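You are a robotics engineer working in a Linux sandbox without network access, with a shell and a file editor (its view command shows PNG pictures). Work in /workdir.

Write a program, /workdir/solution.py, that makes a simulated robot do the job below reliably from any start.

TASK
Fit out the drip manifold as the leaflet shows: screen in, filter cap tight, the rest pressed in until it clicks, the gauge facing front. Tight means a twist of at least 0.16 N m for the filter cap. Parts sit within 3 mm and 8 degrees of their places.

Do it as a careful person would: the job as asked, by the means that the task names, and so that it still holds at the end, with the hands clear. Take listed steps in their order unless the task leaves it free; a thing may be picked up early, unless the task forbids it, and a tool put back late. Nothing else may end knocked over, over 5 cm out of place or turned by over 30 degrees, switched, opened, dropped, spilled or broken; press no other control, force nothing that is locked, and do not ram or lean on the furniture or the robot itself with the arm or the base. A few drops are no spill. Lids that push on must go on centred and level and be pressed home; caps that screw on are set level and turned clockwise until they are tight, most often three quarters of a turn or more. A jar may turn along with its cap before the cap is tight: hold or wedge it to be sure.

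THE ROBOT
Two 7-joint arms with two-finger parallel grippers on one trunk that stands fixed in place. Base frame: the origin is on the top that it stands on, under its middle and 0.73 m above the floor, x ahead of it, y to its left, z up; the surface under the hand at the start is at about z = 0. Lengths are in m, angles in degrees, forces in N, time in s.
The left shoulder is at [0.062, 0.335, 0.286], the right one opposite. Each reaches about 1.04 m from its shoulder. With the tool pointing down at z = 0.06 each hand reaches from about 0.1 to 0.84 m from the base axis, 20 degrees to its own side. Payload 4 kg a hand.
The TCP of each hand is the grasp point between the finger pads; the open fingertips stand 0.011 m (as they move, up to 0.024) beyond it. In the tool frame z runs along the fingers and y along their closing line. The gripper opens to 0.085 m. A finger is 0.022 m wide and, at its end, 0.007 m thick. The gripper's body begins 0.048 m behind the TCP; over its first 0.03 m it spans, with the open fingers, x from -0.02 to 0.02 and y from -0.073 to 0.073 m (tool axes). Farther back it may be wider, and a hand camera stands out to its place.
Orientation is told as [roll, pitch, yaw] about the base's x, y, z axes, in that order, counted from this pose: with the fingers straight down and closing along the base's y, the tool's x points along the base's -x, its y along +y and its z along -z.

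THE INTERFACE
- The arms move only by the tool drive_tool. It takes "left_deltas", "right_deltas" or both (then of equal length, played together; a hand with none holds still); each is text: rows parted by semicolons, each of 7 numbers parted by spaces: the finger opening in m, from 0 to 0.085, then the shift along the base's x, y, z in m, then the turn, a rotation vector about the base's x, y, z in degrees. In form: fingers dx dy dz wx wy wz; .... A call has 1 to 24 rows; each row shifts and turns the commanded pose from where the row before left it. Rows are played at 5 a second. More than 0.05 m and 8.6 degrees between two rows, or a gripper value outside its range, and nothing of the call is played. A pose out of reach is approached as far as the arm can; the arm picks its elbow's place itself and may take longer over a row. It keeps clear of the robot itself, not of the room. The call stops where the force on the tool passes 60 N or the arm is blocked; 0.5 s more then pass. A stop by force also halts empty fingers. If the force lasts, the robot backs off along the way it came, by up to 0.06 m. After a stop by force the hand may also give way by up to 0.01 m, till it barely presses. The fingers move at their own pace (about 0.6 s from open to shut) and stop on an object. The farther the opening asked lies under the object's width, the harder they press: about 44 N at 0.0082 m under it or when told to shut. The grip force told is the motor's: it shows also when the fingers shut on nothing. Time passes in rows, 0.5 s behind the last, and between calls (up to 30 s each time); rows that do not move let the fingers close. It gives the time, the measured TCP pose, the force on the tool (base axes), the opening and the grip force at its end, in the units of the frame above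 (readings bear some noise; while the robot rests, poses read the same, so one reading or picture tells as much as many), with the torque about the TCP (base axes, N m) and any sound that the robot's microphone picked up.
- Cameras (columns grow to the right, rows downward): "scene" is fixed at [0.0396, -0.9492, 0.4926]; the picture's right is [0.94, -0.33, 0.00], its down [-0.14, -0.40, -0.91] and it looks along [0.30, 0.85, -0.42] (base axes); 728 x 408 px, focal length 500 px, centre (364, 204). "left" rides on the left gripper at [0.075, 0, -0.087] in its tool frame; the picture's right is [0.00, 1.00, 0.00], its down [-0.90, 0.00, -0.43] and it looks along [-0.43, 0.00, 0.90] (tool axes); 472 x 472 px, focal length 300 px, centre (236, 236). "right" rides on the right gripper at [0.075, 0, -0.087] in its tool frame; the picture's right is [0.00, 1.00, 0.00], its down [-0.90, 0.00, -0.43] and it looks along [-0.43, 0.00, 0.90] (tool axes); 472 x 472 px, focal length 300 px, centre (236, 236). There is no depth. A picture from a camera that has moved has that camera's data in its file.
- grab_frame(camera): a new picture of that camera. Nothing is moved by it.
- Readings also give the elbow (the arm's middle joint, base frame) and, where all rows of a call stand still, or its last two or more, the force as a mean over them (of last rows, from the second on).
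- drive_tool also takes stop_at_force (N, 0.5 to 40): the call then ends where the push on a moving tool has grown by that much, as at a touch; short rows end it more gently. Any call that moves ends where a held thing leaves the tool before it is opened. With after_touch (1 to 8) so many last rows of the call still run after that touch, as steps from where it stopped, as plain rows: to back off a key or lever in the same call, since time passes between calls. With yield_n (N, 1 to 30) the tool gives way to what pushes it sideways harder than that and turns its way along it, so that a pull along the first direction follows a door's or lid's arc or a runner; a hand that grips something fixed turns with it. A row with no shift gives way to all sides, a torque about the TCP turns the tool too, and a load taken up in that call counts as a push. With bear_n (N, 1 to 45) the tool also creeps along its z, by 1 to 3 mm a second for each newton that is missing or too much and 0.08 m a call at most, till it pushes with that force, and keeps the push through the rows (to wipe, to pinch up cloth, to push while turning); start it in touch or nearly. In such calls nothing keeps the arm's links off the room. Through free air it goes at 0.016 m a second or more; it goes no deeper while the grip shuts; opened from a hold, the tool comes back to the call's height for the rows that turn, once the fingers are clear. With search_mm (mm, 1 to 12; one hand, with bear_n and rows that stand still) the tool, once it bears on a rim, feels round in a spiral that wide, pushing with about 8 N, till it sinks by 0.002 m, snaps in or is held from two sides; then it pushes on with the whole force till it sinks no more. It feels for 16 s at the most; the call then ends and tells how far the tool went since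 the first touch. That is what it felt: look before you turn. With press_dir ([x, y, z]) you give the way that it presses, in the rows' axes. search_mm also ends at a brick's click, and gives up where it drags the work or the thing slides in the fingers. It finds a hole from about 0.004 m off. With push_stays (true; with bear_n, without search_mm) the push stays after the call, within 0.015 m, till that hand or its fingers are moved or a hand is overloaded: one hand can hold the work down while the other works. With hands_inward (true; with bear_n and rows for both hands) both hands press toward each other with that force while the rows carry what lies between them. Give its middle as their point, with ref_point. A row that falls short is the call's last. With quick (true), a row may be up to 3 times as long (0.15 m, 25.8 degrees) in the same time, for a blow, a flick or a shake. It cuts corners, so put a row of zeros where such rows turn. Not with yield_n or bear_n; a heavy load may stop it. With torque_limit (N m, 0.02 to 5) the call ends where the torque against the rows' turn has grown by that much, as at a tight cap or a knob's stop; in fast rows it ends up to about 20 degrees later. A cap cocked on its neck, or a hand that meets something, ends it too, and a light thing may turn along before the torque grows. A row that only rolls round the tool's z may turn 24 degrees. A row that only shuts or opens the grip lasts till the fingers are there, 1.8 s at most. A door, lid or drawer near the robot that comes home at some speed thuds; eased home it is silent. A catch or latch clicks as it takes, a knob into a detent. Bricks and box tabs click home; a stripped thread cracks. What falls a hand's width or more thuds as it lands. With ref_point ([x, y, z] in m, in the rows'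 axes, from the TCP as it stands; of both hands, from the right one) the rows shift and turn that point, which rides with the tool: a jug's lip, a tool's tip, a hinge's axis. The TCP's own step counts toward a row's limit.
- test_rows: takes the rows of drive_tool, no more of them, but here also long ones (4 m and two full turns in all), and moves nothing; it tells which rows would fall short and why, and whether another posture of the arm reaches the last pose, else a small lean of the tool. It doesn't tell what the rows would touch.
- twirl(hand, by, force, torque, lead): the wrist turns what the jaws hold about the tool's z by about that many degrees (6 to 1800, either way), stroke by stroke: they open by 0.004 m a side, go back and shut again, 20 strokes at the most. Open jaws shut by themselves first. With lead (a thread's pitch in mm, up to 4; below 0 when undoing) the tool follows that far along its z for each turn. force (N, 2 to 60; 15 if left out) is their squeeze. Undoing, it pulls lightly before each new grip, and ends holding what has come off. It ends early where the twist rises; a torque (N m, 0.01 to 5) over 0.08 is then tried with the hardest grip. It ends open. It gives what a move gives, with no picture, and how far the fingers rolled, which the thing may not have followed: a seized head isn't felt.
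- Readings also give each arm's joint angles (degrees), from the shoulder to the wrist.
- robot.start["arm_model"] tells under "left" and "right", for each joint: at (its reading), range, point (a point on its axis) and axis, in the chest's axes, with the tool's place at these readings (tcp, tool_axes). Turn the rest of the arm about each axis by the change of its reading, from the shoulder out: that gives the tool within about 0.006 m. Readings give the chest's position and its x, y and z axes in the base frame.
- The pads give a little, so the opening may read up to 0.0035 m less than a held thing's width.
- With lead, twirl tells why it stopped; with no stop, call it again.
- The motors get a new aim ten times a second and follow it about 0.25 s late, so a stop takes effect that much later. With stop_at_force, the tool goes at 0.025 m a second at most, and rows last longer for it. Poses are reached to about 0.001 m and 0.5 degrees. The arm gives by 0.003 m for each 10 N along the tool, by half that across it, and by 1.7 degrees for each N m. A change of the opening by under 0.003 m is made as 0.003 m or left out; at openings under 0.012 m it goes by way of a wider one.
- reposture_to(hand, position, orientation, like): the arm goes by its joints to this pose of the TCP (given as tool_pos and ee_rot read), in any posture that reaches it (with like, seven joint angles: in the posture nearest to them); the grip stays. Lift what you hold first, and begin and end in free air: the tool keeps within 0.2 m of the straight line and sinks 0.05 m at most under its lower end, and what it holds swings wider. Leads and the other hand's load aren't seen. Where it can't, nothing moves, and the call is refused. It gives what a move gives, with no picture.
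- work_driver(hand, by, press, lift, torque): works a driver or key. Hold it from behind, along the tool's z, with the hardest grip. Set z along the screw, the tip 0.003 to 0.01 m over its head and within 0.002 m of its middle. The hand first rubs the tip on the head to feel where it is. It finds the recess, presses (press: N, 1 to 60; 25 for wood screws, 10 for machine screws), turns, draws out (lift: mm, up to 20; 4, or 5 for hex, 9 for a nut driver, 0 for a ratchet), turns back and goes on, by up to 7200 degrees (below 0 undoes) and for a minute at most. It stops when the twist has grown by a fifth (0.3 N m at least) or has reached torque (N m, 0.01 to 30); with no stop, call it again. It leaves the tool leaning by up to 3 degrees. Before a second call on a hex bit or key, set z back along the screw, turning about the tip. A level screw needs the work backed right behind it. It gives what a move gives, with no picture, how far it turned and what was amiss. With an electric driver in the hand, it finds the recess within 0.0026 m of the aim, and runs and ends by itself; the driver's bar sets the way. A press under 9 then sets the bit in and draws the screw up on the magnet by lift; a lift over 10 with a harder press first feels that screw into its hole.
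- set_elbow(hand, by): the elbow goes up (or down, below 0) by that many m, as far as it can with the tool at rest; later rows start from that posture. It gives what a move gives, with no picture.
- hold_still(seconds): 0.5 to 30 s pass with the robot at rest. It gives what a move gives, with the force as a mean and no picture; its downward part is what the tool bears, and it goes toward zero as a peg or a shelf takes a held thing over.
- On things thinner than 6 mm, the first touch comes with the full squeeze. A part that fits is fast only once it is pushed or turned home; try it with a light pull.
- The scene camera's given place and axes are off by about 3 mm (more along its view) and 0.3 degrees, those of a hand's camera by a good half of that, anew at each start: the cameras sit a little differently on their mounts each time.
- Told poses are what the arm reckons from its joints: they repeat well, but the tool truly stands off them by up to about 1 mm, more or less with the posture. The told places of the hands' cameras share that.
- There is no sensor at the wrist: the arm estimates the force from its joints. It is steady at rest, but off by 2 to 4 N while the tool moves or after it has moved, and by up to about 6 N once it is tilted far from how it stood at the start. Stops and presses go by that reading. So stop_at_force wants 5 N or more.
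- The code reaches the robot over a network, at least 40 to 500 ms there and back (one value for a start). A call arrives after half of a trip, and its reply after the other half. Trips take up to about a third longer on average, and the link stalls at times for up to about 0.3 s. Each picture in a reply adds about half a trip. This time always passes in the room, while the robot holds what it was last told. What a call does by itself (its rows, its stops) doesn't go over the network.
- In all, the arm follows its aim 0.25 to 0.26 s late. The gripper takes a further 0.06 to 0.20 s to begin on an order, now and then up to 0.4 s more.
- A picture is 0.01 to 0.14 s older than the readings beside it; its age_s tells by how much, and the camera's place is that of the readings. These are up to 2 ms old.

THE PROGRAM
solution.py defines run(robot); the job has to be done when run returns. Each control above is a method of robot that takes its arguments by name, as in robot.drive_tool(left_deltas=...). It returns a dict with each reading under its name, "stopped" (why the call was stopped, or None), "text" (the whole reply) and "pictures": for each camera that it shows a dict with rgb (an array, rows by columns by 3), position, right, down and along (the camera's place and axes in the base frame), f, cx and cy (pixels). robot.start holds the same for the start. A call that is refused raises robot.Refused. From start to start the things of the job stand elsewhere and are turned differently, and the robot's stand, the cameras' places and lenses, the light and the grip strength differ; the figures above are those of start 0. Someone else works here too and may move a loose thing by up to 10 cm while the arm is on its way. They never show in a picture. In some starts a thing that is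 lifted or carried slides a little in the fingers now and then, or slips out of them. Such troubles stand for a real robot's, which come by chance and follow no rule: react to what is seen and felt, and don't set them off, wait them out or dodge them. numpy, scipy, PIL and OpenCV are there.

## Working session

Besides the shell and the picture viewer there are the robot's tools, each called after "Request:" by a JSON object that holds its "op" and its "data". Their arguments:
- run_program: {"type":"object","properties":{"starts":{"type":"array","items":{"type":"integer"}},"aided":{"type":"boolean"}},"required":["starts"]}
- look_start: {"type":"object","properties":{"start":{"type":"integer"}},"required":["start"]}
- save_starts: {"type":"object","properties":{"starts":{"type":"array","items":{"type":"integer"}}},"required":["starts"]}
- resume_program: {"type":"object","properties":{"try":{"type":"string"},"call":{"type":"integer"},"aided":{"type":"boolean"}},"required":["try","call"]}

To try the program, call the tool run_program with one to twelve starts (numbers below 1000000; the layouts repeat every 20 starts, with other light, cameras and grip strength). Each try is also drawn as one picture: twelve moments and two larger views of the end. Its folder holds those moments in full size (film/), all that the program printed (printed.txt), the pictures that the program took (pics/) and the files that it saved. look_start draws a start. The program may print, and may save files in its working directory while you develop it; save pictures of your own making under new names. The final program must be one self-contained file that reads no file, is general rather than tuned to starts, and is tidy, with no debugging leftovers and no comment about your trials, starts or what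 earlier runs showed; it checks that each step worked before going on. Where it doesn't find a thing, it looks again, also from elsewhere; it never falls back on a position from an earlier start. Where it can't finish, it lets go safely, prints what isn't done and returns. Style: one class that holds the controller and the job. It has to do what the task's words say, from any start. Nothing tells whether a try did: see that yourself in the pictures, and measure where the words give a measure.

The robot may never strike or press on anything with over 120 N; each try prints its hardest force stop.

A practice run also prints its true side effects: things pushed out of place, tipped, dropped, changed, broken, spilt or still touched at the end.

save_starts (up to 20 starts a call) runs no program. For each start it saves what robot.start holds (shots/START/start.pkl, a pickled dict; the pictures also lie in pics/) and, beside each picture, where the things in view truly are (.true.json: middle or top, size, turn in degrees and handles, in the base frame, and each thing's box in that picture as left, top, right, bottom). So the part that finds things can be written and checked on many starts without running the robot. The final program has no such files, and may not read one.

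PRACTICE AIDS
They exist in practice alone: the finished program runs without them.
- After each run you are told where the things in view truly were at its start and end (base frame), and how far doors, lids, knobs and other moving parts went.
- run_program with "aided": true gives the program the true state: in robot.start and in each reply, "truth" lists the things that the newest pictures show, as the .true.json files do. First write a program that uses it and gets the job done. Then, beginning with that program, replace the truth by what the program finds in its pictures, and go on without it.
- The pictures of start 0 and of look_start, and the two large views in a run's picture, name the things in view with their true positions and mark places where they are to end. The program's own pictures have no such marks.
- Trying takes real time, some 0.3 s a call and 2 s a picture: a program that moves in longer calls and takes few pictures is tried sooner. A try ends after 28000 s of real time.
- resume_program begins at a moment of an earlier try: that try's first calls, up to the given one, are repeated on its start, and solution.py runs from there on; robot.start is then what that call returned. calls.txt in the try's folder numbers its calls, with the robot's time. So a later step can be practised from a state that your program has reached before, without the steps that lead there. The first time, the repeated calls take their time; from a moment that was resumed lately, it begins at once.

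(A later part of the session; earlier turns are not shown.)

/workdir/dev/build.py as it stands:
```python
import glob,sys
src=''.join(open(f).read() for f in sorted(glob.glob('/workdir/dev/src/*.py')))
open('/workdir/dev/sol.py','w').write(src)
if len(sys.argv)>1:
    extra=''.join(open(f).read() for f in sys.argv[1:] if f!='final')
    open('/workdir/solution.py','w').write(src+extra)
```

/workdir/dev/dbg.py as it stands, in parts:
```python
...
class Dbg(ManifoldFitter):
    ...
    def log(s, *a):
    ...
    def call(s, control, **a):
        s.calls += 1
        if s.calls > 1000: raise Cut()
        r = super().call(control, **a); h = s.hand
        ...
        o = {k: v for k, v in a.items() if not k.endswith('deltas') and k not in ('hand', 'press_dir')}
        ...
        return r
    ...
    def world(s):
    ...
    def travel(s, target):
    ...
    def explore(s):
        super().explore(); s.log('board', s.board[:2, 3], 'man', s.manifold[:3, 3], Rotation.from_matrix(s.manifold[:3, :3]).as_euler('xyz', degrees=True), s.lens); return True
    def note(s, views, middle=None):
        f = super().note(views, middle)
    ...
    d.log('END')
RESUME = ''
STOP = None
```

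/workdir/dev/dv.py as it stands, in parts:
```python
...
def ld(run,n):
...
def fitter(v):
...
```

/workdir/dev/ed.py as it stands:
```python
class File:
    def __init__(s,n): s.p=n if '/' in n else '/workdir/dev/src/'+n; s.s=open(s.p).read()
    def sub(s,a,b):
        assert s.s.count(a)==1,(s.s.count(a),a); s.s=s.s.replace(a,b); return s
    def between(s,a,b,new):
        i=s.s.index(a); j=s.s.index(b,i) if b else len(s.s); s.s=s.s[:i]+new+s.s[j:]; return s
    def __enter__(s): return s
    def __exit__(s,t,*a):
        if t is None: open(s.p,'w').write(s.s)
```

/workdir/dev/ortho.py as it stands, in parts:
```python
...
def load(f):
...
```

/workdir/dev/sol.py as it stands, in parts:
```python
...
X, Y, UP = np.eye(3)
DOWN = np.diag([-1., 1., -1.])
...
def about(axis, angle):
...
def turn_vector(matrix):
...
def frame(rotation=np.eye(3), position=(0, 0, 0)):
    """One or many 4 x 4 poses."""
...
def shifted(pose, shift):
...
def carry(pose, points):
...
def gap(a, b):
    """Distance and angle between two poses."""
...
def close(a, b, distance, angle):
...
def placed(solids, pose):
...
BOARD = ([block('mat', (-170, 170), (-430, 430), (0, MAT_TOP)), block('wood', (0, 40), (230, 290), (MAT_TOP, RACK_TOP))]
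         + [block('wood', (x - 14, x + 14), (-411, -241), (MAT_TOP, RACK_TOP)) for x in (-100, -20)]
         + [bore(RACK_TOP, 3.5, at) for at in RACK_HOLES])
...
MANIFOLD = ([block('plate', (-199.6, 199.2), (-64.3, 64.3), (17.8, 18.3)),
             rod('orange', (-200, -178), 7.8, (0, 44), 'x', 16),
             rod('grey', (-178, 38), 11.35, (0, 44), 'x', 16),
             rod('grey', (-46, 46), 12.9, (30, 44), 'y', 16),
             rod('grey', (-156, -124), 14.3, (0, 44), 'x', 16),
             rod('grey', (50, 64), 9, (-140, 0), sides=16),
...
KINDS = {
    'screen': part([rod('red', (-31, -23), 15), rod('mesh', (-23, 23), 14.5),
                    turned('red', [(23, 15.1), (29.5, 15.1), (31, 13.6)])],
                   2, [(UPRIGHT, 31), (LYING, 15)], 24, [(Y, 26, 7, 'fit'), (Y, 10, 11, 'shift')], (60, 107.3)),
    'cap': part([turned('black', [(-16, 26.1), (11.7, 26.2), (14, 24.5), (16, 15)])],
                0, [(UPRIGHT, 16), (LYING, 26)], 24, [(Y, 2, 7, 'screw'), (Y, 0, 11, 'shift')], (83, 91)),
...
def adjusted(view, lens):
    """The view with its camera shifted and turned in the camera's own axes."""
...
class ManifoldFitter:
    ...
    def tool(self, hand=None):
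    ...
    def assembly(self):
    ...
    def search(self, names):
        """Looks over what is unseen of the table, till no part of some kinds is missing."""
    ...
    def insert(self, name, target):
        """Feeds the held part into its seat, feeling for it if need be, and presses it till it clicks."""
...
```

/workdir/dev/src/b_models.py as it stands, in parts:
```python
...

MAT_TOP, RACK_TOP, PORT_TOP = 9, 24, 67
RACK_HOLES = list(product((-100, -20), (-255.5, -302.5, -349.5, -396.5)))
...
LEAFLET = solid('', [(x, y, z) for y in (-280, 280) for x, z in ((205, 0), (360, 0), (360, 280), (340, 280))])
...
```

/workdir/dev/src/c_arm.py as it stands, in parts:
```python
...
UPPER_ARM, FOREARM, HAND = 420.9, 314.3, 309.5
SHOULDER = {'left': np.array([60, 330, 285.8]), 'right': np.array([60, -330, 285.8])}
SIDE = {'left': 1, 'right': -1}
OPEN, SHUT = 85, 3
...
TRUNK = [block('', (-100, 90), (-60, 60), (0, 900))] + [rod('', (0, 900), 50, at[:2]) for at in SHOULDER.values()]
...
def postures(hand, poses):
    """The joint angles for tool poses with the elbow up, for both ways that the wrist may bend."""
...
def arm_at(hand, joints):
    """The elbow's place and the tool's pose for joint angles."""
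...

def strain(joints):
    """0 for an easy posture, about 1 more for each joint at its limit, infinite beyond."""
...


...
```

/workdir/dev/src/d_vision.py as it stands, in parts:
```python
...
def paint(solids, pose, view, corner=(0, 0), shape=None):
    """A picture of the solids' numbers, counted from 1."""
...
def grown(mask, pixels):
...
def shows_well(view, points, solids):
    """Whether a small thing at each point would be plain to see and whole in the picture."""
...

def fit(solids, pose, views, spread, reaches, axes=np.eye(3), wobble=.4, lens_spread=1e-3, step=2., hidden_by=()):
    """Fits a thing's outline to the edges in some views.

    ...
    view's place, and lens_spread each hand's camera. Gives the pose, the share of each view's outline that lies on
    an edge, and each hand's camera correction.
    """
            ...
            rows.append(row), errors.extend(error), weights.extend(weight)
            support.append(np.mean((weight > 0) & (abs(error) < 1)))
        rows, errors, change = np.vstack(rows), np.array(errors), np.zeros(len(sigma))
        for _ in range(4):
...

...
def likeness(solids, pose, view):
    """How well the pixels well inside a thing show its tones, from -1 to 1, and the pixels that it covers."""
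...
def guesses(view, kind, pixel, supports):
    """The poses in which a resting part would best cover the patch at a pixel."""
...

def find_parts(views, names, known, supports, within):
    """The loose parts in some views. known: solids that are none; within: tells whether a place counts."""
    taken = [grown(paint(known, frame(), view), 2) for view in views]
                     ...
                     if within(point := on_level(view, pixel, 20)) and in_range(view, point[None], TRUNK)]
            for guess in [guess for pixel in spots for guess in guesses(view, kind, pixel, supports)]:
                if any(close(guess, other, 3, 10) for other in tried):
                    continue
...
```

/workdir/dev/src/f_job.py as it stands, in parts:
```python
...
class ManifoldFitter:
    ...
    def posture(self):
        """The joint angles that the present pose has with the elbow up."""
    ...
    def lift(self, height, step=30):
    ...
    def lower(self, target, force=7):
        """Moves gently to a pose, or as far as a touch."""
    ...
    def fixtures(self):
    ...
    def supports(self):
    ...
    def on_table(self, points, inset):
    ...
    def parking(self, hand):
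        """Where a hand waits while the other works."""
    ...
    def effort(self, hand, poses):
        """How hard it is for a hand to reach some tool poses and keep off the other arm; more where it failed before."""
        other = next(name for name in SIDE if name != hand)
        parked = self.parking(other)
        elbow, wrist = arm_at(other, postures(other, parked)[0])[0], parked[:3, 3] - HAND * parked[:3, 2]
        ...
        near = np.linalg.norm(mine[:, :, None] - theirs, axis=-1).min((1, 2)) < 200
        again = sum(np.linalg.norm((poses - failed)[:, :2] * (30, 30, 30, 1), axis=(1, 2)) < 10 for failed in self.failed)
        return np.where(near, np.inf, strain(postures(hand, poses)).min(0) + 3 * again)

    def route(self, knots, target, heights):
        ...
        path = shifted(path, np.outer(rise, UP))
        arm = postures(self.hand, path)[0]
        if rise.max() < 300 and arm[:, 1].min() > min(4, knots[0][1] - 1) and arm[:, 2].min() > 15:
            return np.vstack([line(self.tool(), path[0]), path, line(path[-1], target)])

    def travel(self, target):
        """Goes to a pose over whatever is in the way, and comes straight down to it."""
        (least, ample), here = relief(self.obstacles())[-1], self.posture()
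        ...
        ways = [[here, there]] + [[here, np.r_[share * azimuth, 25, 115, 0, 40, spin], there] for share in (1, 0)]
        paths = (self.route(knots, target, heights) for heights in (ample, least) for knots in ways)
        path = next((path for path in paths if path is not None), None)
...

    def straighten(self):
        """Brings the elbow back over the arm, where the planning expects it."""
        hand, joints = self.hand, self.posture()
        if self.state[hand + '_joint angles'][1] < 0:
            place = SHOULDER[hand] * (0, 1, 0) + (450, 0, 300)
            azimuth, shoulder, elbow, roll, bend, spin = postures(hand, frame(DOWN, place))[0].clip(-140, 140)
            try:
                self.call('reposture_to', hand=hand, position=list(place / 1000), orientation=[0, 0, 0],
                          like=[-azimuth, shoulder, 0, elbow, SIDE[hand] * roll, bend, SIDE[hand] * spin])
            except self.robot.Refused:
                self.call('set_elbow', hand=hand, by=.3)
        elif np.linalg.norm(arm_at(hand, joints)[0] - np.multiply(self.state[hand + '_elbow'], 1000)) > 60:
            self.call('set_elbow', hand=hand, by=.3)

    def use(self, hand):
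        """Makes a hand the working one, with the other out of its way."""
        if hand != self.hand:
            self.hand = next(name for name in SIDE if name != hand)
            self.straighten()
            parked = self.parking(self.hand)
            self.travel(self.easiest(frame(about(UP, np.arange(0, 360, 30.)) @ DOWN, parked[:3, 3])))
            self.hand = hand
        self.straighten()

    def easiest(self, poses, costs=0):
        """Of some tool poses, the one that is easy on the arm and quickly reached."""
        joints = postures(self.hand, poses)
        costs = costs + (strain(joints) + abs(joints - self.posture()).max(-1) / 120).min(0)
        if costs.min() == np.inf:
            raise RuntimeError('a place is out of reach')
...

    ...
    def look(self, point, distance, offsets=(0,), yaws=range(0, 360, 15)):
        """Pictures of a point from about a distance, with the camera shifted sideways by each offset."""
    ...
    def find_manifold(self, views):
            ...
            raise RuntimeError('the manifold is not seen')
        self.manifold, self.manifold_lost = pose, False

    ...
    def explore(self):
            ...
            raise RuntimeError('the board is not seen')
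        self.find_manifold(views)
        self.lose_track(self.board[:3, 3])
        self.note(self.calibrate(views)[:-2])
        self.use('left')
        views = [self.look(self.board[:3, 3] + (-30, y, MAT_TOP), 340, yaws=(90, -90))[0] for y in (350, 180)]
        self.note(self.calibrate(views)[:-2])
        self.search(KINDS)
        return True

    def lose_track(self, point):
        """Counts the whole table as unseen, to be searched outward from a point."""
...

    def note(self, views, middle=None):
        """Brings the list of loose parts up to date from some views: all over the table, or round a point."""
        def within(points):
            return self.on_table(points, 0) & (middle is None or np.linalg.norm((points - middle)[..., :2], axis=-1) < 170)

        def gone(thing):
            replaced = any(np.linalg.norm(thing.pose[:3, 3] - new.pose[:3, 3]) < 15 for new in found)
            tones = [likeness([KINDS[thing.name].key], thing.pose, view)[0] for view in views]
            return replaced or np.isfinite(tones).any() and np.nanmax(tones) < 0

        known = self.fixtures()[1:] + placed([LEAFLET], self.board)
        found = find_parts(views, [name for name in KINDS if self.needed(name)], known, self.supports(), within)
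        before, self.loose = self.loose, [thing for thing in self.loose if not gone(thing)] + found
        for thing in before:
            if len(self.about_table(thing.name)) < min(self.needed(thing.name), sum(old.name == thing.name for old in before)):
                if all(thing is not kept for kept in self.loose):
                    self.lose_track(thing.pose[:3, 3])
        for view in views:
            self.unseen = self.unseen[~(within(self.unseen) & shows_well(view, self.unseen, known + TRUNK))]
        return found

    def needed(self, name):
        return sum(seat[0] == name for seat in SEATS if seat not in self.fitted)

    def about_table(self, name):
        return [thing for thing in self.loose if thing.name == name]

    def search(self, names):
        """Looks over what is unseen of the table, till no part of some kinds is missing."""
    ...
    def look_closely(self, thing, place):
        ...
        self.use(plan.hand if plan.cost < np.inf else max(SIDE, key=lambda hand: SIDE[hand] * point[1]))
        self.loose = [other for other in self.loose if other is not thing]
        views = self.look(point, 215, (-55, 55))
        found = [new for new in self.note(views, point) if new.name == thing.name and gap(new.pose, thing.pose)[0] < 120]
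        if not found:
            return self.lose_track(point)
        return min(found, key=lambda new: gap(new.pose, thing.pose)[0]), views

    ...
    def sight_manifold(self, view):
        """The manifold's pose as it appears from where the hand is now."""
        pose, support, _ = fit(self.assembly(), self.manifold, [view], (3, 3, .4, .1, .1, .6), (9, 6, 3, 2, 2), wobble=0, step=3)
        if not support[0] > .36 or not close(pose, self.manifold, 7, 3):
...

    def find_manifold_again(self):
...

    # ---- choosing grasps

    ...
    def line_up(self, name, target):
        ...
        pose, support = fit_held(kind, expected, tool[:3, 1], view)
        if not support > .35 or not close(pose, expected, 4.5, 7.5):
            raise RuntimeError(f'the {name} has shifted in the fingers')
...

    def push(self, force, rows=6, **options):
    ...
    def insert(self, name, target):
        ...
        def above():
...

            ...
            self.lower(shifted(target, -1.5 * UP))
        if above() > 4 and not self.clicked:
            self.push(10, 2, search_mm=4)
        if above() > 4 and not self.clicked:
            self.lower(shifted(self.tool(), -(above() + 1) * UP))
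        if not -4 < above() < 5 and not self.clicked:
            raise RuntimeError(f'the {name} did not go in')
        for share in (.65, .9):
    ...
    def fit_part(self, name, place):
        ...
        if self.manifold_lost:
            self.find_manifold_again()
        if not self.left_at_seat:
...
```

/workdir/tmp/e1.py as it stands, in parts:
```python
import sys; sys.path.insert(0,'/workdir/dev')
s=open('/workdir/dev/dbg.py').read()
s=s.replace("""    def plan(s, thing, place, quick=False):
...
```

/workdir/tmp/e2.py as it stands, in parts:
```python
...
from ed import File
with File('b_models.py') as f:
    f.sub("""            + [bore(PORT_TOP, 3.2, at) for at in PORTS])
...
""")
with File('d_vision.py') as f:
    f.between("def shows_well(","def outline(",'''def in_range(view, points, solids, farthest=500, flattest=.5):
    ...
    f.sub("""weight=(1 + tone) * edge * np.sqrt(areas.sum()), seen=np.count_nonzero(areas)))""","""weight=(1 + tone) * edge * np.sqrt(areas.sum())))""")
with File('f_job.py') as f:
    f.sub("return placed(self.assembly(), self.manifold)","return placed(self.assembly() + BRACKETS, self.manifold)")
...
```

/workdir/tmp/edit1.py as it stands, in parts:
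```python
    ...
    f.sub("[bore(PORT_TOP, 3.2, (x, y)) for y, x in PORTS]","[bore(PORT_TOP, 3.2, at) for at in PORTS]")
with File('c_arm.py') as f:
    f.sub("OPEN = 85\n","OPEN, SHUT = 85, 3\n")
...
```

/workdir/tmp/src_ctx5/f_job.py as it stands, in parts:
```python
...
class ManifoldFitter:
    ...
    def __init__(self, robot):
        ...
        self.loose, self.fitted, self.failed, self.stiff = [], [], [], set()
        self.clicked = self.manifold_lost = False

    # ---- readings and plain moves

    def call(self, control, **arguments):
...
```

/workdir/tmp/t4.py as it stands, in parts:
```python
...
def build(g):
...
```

```bash
cd /workdir; cat > tmp/e3.py <<'EOF'
import sys; sys.path.insert(0,'/workdir/dev')
from ed import File
with File('d_vision.py') as f:
    f.sub("""            support.append(np.mean((weight > 0) & (abs(error) < 1)))
""","""            matched = (weight > 0) & (abs(error) < 1)
            shares = (normals @ about(UP, np.arange(0, 180, 15))[:, :2, 0].T) ** 2 if all_ways else np.ones((len(points), 1))
            support.append((matched @ shares / (shares.sum(0) + 1e-9)).min())
""")
    f.sub("step=2., hidden_by=()):","step=2., hidden_by=(),\n        all_ways=False):")
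    f.sub("""    an edge, and each hand's camera correction.""","""    an edge (with all_ways: in the direction where that is least), and each hand's camera correction.""")
EOF
cd dev; python3 ../tmp/e3.py; cd ..; python3 dev/build.py; cat > tmp/t24.py <<'EOF'
import sys; sys.path.insert(0,'/workdir/dev')
from dv import *
import re
R=[];rng=np.random.default_rng(0)
for run in sys.argv[1:]:
    for l in open(f'/workdir/runs/{run}/log.txt'):
        m=re.search(r' v(\d+) (line|stands)',l)
        if not m: continue
        v=ld(run,int(m[1])); F=fitter(v)
        if F.held:
            k=KINDS[F.held.name]; e=v.tool@np.linalg.inv(F.held.grasp); v.free*=~grown(paint(k.solids,e,v),4)
        o=[]
        for d in (0,rng.choice([-1,1])*rng.uniform(8,34)):
            M=F.manifold@frame(position=(d,0,0))
            for w in (False,True):
                p,s,_=fit(F.assembly(), M, [v], (3, 3, .4, .1, .1, .6), (9, 6, 3, 2, 2), wobble=0, step=3,all_ways=w)
                o.append(s[0])
            o.append(gap(p,M)[0])
        R.append(o+[d])
        if o[1]<.4 or (o[4]>.3 and o[5]<7): print(run,m[1],m[2],F.held and F.held.name,np.array(R[-1]))
print(len(R),np.percentile(R,[0,5,50,95,100],axis=0))
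EOF
(python3 tmp/t24.py 019_start2 019_start3 019_start5 020_start20 020_start1 > tmp/o1 &  python3 tmp/t24.py 020_start4 020_start6 020_start7 020_start9 017_start12 > tmp/o2; wait); cat tmp/o1 tmp/o2 | cut -c1-120
```

```text
019_start2 95 line green [0.7  0.62 1.31 0.59 0.49 6.8  8.07]
019_start3 63 line green [ 0.95  0.93  1.15  0.54  0.3   1.02 18.11]
019_start3 91 line stopper [  0.93   0.93   1.37   0.53   0.36   6.4  -31.13]
019_start5 67 line stopper [  0.89   0.85   2.21   0.55   0.38   6.75 -30.79]
020_start20 62 line yellow [ 0.45  0.18  7.63  0.41  0.19  7.33 32.49]
020_start1 44 line handle [  0.59   0.2    5.7    0.53   0.18   5.39 -26.49]
020_start1 45 stands None [ 0.52  0.21  5.72  0.55  0.15  5.85 10.99]
020_start1 276 line yellow [ 0.16  0.13  1.22  0.16  0.14  2.72 26.95]
60 [[  0.16   0.13   0.2    0.15   0.04   0.56 -33.87]
 [  0.51   0.21   0.37   0.18   0.06   0.85 -32.11]
 [  0.76   0.68   1.22   0.4    0.17   2.68   8.57]
 [  0.98   0.94   2.67   0.74   0.42   7.98  29.27]
 [  0.98   0.97   7.63   0.98   0.93  15.38  33.93]]
017_start12 32 line handle [  0.95   0.72   1.73   0.76   0.31   1.63 -21.  ]
017_start12 43 line yellow [  0.71   0.62   2.4    0.49   0.34   4.37 -33.87]
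017_start12 66 line stopper [  0.49   0.36   0.72   0.14   0.13   4.   -21.76]
59 [[  0.49   0.36   0.35   0.13   0.06   0.45 -33.87]
 [  0.59   0.54   0.49   0.2    0.07   0.64 -32.12]
 [  0.88   0.82   1.65   0.41   0.15   2.49   8.07]
 [  0.97   0.96   3.05   0.76   0.65   8.51  29.34]
 [  0.98   0.97   3.2    0.89   0.87  13.33  33.93]]
```

```bash
cd /workdir; cat > tmp/t25.py <<'EOF'
import sys; sys.path.insert(0,'/workdir/dev')
from dv import *
for run in sys.argv[1:]:
    V=[ld(run,n) for n in range(1,22)]; W=V[-1].world
    T=[np.array(t['centre'])*1000 for v in V for t in v.truth if 'work board' in t['name']][0]
    def cal(v): return adjusted(v,W.lens[v.hand]) if not v.world.lens[v.hand].any() else v
    man=placed(MANIFOLD,W.manifold); o=[(W.board[:3,3]-T)[:2]]
    for S in (V[:5],V[:9],V[:14]):
        p,s,_=fit(BOARD,W.board,[cal(v) for v in S],(4,4,.1,.02,.02,.5),(5,3,2,2),step=3,hidden_by=man)
        o.append(np.r_[(p[:3,3]-T)[:2],turn_vector(p[:3,:3])[2]])
    print(run,*[x.round(1) for x in o],np.nanmean(s).round(2))
v=ld('020_start20',62); F=fitter(v); k=KINDS[F.held.name]; e=v.tool@np.linalg.inv(F.held.grasp); v.free*=~grown(paint(k.solids,e,v),4)
for r in ((4,3,2,2),(6,4,3,2,2),(9,6,3,2,2)):
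    p,s,_=fit(F.assembly(), F.manifold, [v], (3, 3, .4, .1, .1, .6), r, wobble=0, step=3,all_ways=True); print(r,s,(p-F.manifold)[:3,3])
EOF
python3 tmp/t25.py 019_start2 019_start3 019_start5 020_start20 020_start1 020_start4 020_start6 020_start7 020_start9
```

```text
019_start2 [0.1 3.8] [0.5 2.6 0. ] [0.1 1.6 0. ] [-0.2  1.   0. ] 0.86
019_start3 [-0.3  2.4] [-0.4  3.  -0. ] [-0.3  2.1  0. ] [-0.2  1.1  0. ] 0.89
019_start5 [0.5 1.7] [0.4 2.  0. ] [0.2 1.3 0. ] [0.  0.7 0. ] 0.9
020_start20 [-0.7  2.5] [-0.6  2.6 -0. ] [-0.1  2.1  0.1] [-0.5  1.3  0.1] 0.8
020_start1 [-0.6  1.2] [-0.4  1.3 -0. ] [-0.4  0.  -0.1] [-0.5 -0.3 -0.1] 0.86
020_start4 [ 2.3 -0.5] [ 1.  -0.4 -0.2] [ 0.4 -0.2 -0.1] [ 0.5 -0.2 -0.1] 0.82
020_start6 [-0.5  1.8] [-1.4  0.9 -0.1] [-1.   0.3 -0. ] [-0.8  0.3 -0. ] 0.88
020_start7 [1.8 1.7] [ 1.5  2.7 -0.1] [0.7 1.1 0. ] [0.6 0.9 0. ] 0.79
020_start9 [2.6 4.4] [ 1.7  5.4 -0. ] [ 1.2  1.2 -0.1] [ 1.2  1.2 -0.1] 0.89
(4, 3, 2, 2) [0.6] [-0.89 -0.98  0.23]
(6, 4, 3, 2, 2) [0.59] [-0.91 -0.98  0.22]
(9, 6, 3, 2, 2) [0.18] [ 6.73 -2.01  2.99]
```

```bash
cd /workdir; python3 - <<'EOF'
import pickle
s=pickle.load(open('shots/7/start.pkl','rb')); m=s['arm_model']['right']
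j=m['joints'] if isinstance(m,dict) and 'joints' in m else m
print([x['range'] for x in j] if isinstance(j,list) else j.keys())
EOF
cat > tmp/e4.py <<'EOF'
import sys; sys.path.insert(0,'/workdir/dev')
from ed import File
with File('b_models.py') as f:
    f.sub("MAT_TOP, RACK_TOP, PORT_TOP = 9, 24, 67","MAT_TOP, RACK_TOP, PORT_TOP, TALLEST_PART = 9, 24, 67, 78")
with File('c_arm.py') as f:
    f.sub("def strain(",'''def distance_to_arm(hand, pose, others):
    """How far the other hand, at each of some poses, keeps from the middle line of an arm with its tool at a pose."""
    elbow, wrist = arm_at(hand, postures(hand, pose)[0])[0], pose[:3, 3] - HAND * pose[:3, 2]
    arm = np.vstack([np.linspace(a, b, 4) for a, b in ((elbow, SHOULDER[hand]), (elbow, wrist), (wrist, pose[:3, 3]))])
    return np.linalg.norm(carry(others, np.outer((-100, -200, -HAND), UP))[:, :, None] - arm, axis=-1).min((1, 2))


def strain(''')
    f.sub("SIDE = {'left': 1, 'right': -1}","SIDE, OTHER = {'left': 1, 'right': -1}, {'left': 'right', 'right': 'left'}")
with File('d_vision.py') as f:
    f.sub('''def find_parts(views, names, known, supports, within):
    """The loose parts in some views. known: solids that are none; within: tells whether a place counts."""''',
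'''def find_parts(views, names, expected, known, supports, within):
    """The loose parts in some views.

    expected: parts as they were last seen; known: solids that are no parts; within: tells whether a place counts.
    """''')
    f.sub("""            for guess in [guess for pixel in spots for guess in guesses(view, kind, pixel, supports)]:
""","""            earlier = [thing.pose for thing in expected
                       if thing.name == name and within(thing.pose[:3, 3]) and shows_well(view, thing.pose[None, :3, 3], TRUNK)]
            for guess in earlier + [guess for pixel in spots for guess in guesses(view, kind, pixel, supports)]:
""")
with File('f_job.py') as f:
    f.between("        other = next(name for name in SIDE if name != hand)\n        parked = self.parking(other)","        again = sum(","""        near = distance_to_arm(OTHER[hand], self.parking(OTHER[hand]), poses) < 200
""")
    f.sub("""        arm = postures(self.hand, path)[0]
        if rise.max() < 300 and arm[:, 1].min() > min(4, knots[0][1] - 1) and arm[:, 2].min() > 15:
""","""        arm, apart = postures(self.hand, path)[0], distance_to_arm(OTHER[self.hand], self.tool(OTHER[self.hand]), path)
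        if (rise.max() < 300 and arm[:, 1].min() > min(4, knots[0][1] - 1) and arm[:, 2].min() > 15
                and apart.min() > min(170, apart[0] - 10, apart[-1] - 10)):
""")
    f.sub('''"""Goes to a pose over whatever is in the way, and comes straight down to it."""''','''"""Goes to a pose over whatever is or may be in the way, and comes straight down to it."""''')
    f.sub("for heights in (ample, least) for knots in ways)","for heights in (ample.clip(TALLEST_PART), ample, least) for knots in ways)")
    f.between("    def straighten(","    def easiest(",'''    def straighten(self):
        """Brings the elbow back over the arm, where the planning expects it; by the joints if the arm is tangled."""
        def astray():
            return np.linalg.norm(arm_at(hand, self.posture())[0] - np.multiply(self.state[hand + '_elbow'], 1000))

        hand = self.hand
        if self.state[hand + '_joint angles'][1] >= 0 and astray() > 60:
            self.call('set_elbow', hand=hand, by=.3)
        joints = self.state[hand + '_joint angles']
        if joints[1] < 0 or astray() > 200 or max(abs(joints[4]), abs(joints[6])) > 165:
            place = SHOULDER[hand] * (0, 1, 0) + (450, 0, 300)
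            azimuth, shoulder, elbow, roll, bend, spin = postures(hand, frame(DOWN, place))[0].clip(-140, 140)
            self.lift(max(220 - self.tool()[2, 3], 0))
            try:
                self.call('reposture_to', hand=hand, position=list(place / 1000), orientation=[0, 0, 0],
                          like=[-azimuth, shoulder, 0, elbow, SIDE[hand] * roll, bend, SIDE[hand] * spin])
            except self.robot.Refused:
                self.call('set_elbow', hand=hand, by=.3)

    def use(self, hand):
        """Makes a hand the working one, with the other out of its way."""
        if hand != self.hand:
            self.hand = OTHER[hand]
            self.straighten()
            self.travel(self.easiest(frame(about(UP, np.arange(0, 360, 30.)) @ DOWN, self.parking(self.hand)[:3, 3])))
            self.hand = hand
        self.straighten()

''')
    f.sub("self.manifold, self.manifold_lost = pose, False","self.manifold = pose")
    f.sub("""        self.find_manifold(views)
        self.lose_track(self.board[:3, 3])
""","""        self.find_manifold(views)
        self.loose = []
        self.lose_track(self.board[:3, 3])
""")
    f.sub("""        self.search(KINDS)
        return True
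""","""        self.manifold_lost = False
        self.search(KINDS)
        return True
""")
    f.between("    def note(","    def needed(",'''    def note(self, views, middle=None):
        """Brings the board and the list of loose parts up to date from some views: all over them, or round a point."""
        def missing(thing):
            tones = [likeness(KINDS[thing.name].solids, thing.pose, view)[0] for view in views
                     if shows_well(view, thing.pose[None, :3, 3], known + TRUNK)]
            return np.isfinite(tones).any() and np.nanmax(tones) < 0

        def within(points):
            near = [np.linalg.norm((points - centre)[..., :2], axis=-1) < radius for centre, radius in areas]
            return self.on_table(points, 0) & np.any(near, axis=0)

        board, support, _ = fit(BOARD, self.board, views, (1.5, 1.5, .05, .01, .01, .1), (4, 2, 2), step=3, hidden_by=self.fixtures())
        if (support > .6).any():
            self.board = board
        known = self.fixtures()[1:] + placed([LEAFLET], self.board)
        gone = [thing for thing in self.loose if missing(thing)]
        areas = [(UP, np.inf) if middle is None else (middle, 170)] + [(thing.pose[:3, 3], 110) for thing in gone]
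        found = find_parts(views, [name for name in KINDS if self.needed(name)], self.loose, known, self.supports(), within)
        self.loose = [thing for thing in self.loose if not missing(thing)
                      and all(gap(thing.pose, new.pose)[0] > 15 for new in found)] + found
        for thing in gone:
            if len(self.about_table(thing.name)) < self.needed(thing.name):
                self.lose_track(thing.pose[:3, 3])
        for view in views:
            self.unseen = self.unseen[~(within(self.unseen) & shows_well(view, self.unseen, known + TRUNK))]
        return found

''')
    f.sub("""        self.loose = [other for other in self.loose if other is not thing]
        views = self.look(point, 215, (-55, 55))
        found = [new for new in self.note(views, point) if new.name == thing.name and gap(new.pose, thing.pose)[0] < 120]
""","""        views = self.look(point, 215, (-55, 55))
        found = [new for new in self.note(views, point) if new.name == thing.name and gap(new.pose, thing.pose)[0] < 120]
        self.loose = [other for other in self.loose if other is not thing]
""")
    f.between("        pose, support, _ = fit(self.assembly(), self.manifold, [view], (3, 3,","    # ---- choosing grasps",'''        tries = [fit(self.assembly(), self.manifold, [view], (3, 3, .4, .1, .1, .6), reaches, wobble=0, step=3, all_ways=True)
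                 for reaches in ((5, 3, 2, 2), (9, 6, 3, 2, 2))]
        pose, support, _ = max(tries, key=lambda one: one[1][0])
        if not support[0] > .32 or not close(pose, self.manifold, 6, 3):
            self.manifold_lost = True
            raise RuntimeError('the manifold is not where it was')
        return pose

''')
    f.sub("self.find_manifold_again()","self.explore()")
    f.sub("not close(pose, expected, 4.5, 7.5)","not close(pose, expected, 5, 17)")
    f.sub("""        if above() > 4 and not self.clicked:
            self.push(10, 2, search_mm=4)
        if above() > 4 and not self.clicked:
            self.lower(shifted(self.tool(), -(above() + 1) * UP))
        if not -4 < above() < 5 and not self.clicked:
""","""        if above() > 7 and not self.clicked:
            self.push(10, 2, search_mm=4)
        if above() > 3 and not self.clicked:
            self.lower(shifted(self.tool(), -(above() + 1) * UP))
        if not -4 < above() < 7.5 and not self.clicked:
""")
EOF
cd dev; python3 ../tmp/e4.py; cd ..; python3 dev/build.py dev/dbg.py; python3 - <<'EOF'
import sys; sys.path.insert(0,'/workdir/dev')
from dv import *
for run,ns in (('020_start1',[35,36]),('020_start9',[70,71]),('019_start2',[27,28]),('020_start4',[49])):
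    V=[ld(run,n) for n in ns]; F=fitter(V[0]); b=F.board.copy(); L=[(x.name[:3],x.pose[:3,3].round().tolist()) for x in F.loose]
    mid={35:(214,191,17),70:(337,-393,18),27:(194,297,8),49:None}[ns[0]]
    t=time.time(); f=F.note(V,mid and np.array(mid,float)); print(run,ns,[(x.name,x.pose[:3,3].round().tolist()) for x in f],round(time.time()-t,1),len(F.unseen),b[:2,3],F.board[:2,3], 'dropped',[l for l in L if l not in [(x.name[:3],x.pose[:3,3].round().tolist()) for x in F.loose]])
EOF
```

```text
dict_keys(['at', 'range', 'point', 'axis', 'slides', 'tcp', 'tool_axes'])
020_start1 [35, 36] [('handle', [214.0, 191.0, 17.0])] 0.6 1042 [374.42 -68.81] [376.08 -70.83] dropped []
020_start9 [70, 71] [] 0.1 473 [377.65  34.45] [377.01  33.56] dropped []
019_start2 [27, 28] [('handle', [190.0, 297.0, 7.0])] 0.6 542 [375.14  33.83] [375.14  33.83] dropped []
020_start4 [49] [] 0.7 922 [327.32  29.54] [325.44  29.27] dropped []
```

```bash
cd /workdir; cat > dev/res.py <<'EOF'
"""res.py RUN WCALL STOP ['python code on w'] -> debug solution.py that resumes with that world"""
import sys,pickle,subprocess
import numpy as np
from types import SimpleNamespace as Bag
w=pickle.load(open(f'/workdir/runs/{sys.argv[1]}/w{sys.argv[2]}.pkl','rb'))
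if len(sys.argv)>4: exec(sys.argv[4])
subprocess.run(['python3','/workdir/dev/build.py','/workdir/dev/dbg.py'])
s=open('/workdir/solution.py').read()
s=s.replace("RESUME = ''","RESUME = '%s'"%pickle.dumps(w).hex()).replace("STOP = None","STOP = "+sys.argv[3])
open('/workdir/solution.py','w').write(s)
EOF
python3 dev/res.py 020_start7 120 3 "w['hand']='right'; w['opening']['right']=66; w['opening']['left']=85"; python3 - <<'EOF'
import pickle
s=pickle.load(open('/workdir/shots/7/start.pkl','rb')); print(s['arm_model']['right']['range'])
EOF
```

```text
[[-175.0, 175.0], [-126.0, 126.0], [-175.0, 175.0], [2.0, 145.0], [-175.0, 175.0], [-117.0, 117.0], [-175.0, 175.0]]
```

Request:
{"op": "resume_program", "data": {"try": "020_start7", "call": 156, "aided": true}}

```text
start 7: the program ran to its end; ended at 471 s after 23 calls; force stops 0; side effects: none; picture: runs/021_start7/film.png
truly, at the start (base frame, m): drip manifold middle [0.332, 0.045, 0.041], turned 5.0 degrees; filter screen middle [0.395, 0.28, 0.04], turned -90.0 degrees; filter cap middle [0.285, 0.28, 0.025], turned -90.0 degrees; valve handle middle [0.183, 0.264, 0.009], turned -16.0 degrees; pressure gauge middle [0.395, 0.19, 0.045], turned -90.0 degrees; blue dripper middle [0.404, -0.444, 0.018], turned -110.0 degrees; green dripper middle [0.176, -0.27, 0.01], turned 103.0 degrees; black stopper middle [0.414, -0.398, 0.017], turned -130.0 degrees; yellow dripper middle [0.212, -0.149, 0.018], turned 93.0 degrees; yellow dripper middle [0.468, -0.279, 0.018], turned -179.0 degrees; blue dripper middle [0.31, -0.462, 0.018], turned 154.0 degrees; green dripper middle [0.444, -0.474, 0.018], turned 81.0 degrees; black stopper middle [0.212, -0.2, 0.017], turned 146.0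 degrees; manifold leaflet middle [0.659, -0.069, 0.138], turned -90.0 degrees; manifold work board middle [0.375, -0.07, 0.012], turned -90.0 degrees; blue cloth middle [0.289, -0.589, 0.017], its own corners [[0.275, -0.584, 0.001], [0.342, -0.605, 0.001], [0.406, -0.556, 0.001], [0.214, -0.534, 0.001]], 28% lying open
truly, at the end (base frame, m): drip manifold middle [0.331, 0.045, 0.041], turned 5.0 degrees; filter cap middle [0.253, 0.038, 0.081], turned 126.0 degrees; valve handle middle [0.192, 0.032, 0.07], turned -175.0 degrees; blue dripper middle [0.404, -0.444, 0.018], turned -110.0 degrees; black stopper middle [0.414, -0.398, 0.017], turned -130.0 degrees; yellow dripper middle [0.468, -0.279, 0.018], turned -179.0 degrees; blue dripper middle [0.31, -0.462, 0.018], turned 154.0 degrees; green dripper middle [0.444, -0.474, 0.018], turned 81.0 degrees; manifold work board middle [0.375, -0.07, 0.012], turned -90.0 degrees; blue cloth middle [0.289, -0.589, 0.017], its own corners [[0.275, -0.584, 0.001], [0.342, -0.605, 0.001], [0.406, -0.556, 0.001], [0.214, -0.534, 0.001]], 28% lying open
```

```bash
cd /workdir; cut -c1-170 runs/021_start7/log.txt | sed -E 's/ +/ /g' | head -20
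```

```text
 0 417 STEP handle (-140, 0)
 1 420 set_e r {'by': 0.3} p [ 494.2 -638.9 219.7] F [-0.9, -2.0, 0.4] w 66.0 g 0 ['right hand out of reach, approached as far as the arm can: row 1']
 3 432 repos r {'position': [np.float64(0.45), np.float64(-0.33), np.float64(0.3)], 'orientation': [0, 0, 0], 'like': [np.float64(0.0), np.float64(12.0997865796
 8 442 v2 note han[296 271 19]
 8 442 plan handle [296. 271.2 19. ] axis [-0. -0. 10.] t0.91 e0.88 TRUE-est [ 1. -0.2 -0. ] tilt 0 | left cost 0.3 w 15 lean 15 14 seats 0.2s
 12 450 drive l {'stop_at_force': 9} p [299.1 270.7 39.2] F [0.2, 1.4, -0.2] w 28.3 g 0 []
 14 453 v3 picked w 14.8 g 48 q [ 16. 28. 7. 128. -9. 38. -2.]
 17 458 v4 line fit [-0.1 0.7 0. ] 0deg s0.79 TRUE-est [-0.3 0.7 -0.8] tilt 1 corr [-0.6 0.4 1. ] z 90.7 q [ 51. 25. -3. 119. -16. 44. -47.]
 19 464 drive l {'stop_at_force': 6} p [194.5 31.9 94.4] F [-0.9, 0.7, 0.4] w 14.8 g 49 []
 20 465 drive l {'stop_at_force': 7} p [193.6 32.2 91.4] F [0.5, 0.9, 2.5] w 14.8 g 49 []
 21 467 drive l {'bear_n': 31.72} p [193.8 32.3 90.2] F [-1.4, 5.7, 31.6] w 14.8 g 49 ['heard: snap']
 23 471 END
```

```bash
cd /workdir; python3 dev/build.py dev/dbg.py; sed -i 's/if s.calls > 1000: raise Cut/if s.calls > 850: raise Cut/' dev/dbg.py; python3 dev/build.py dev/dbg.py; cat > dev/sum.sh <<'EOF'
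#!/bin/bash
# sum.sh RUN.. : setbacks and oddities
for r in "$@"; do echo "== $r: $(tail -1 /workdir/runs/$r/log.txt | cut -c1-12) snaps $(grep -c 'heard: snap' /workdir/runs/$r/log.txt) picks $(grep -c picked /workdir/runs/$r/log.txt)"; grep "SETBACK [^N]\|searched\|shove\|see_home [^s]\|see_home st\|ELBOW\|heard: [^s]\|search_mm\|repos\|blocked" /workdir/runs/$r/log.txt | sed -E 's/ +/ /g; s/RuntimeError: //; s/\{.position.*//' | cut -c1-130 | head -${N:-14}; done
EOF
chmod +x dev/sum.sh
```

```text
(no output)
```

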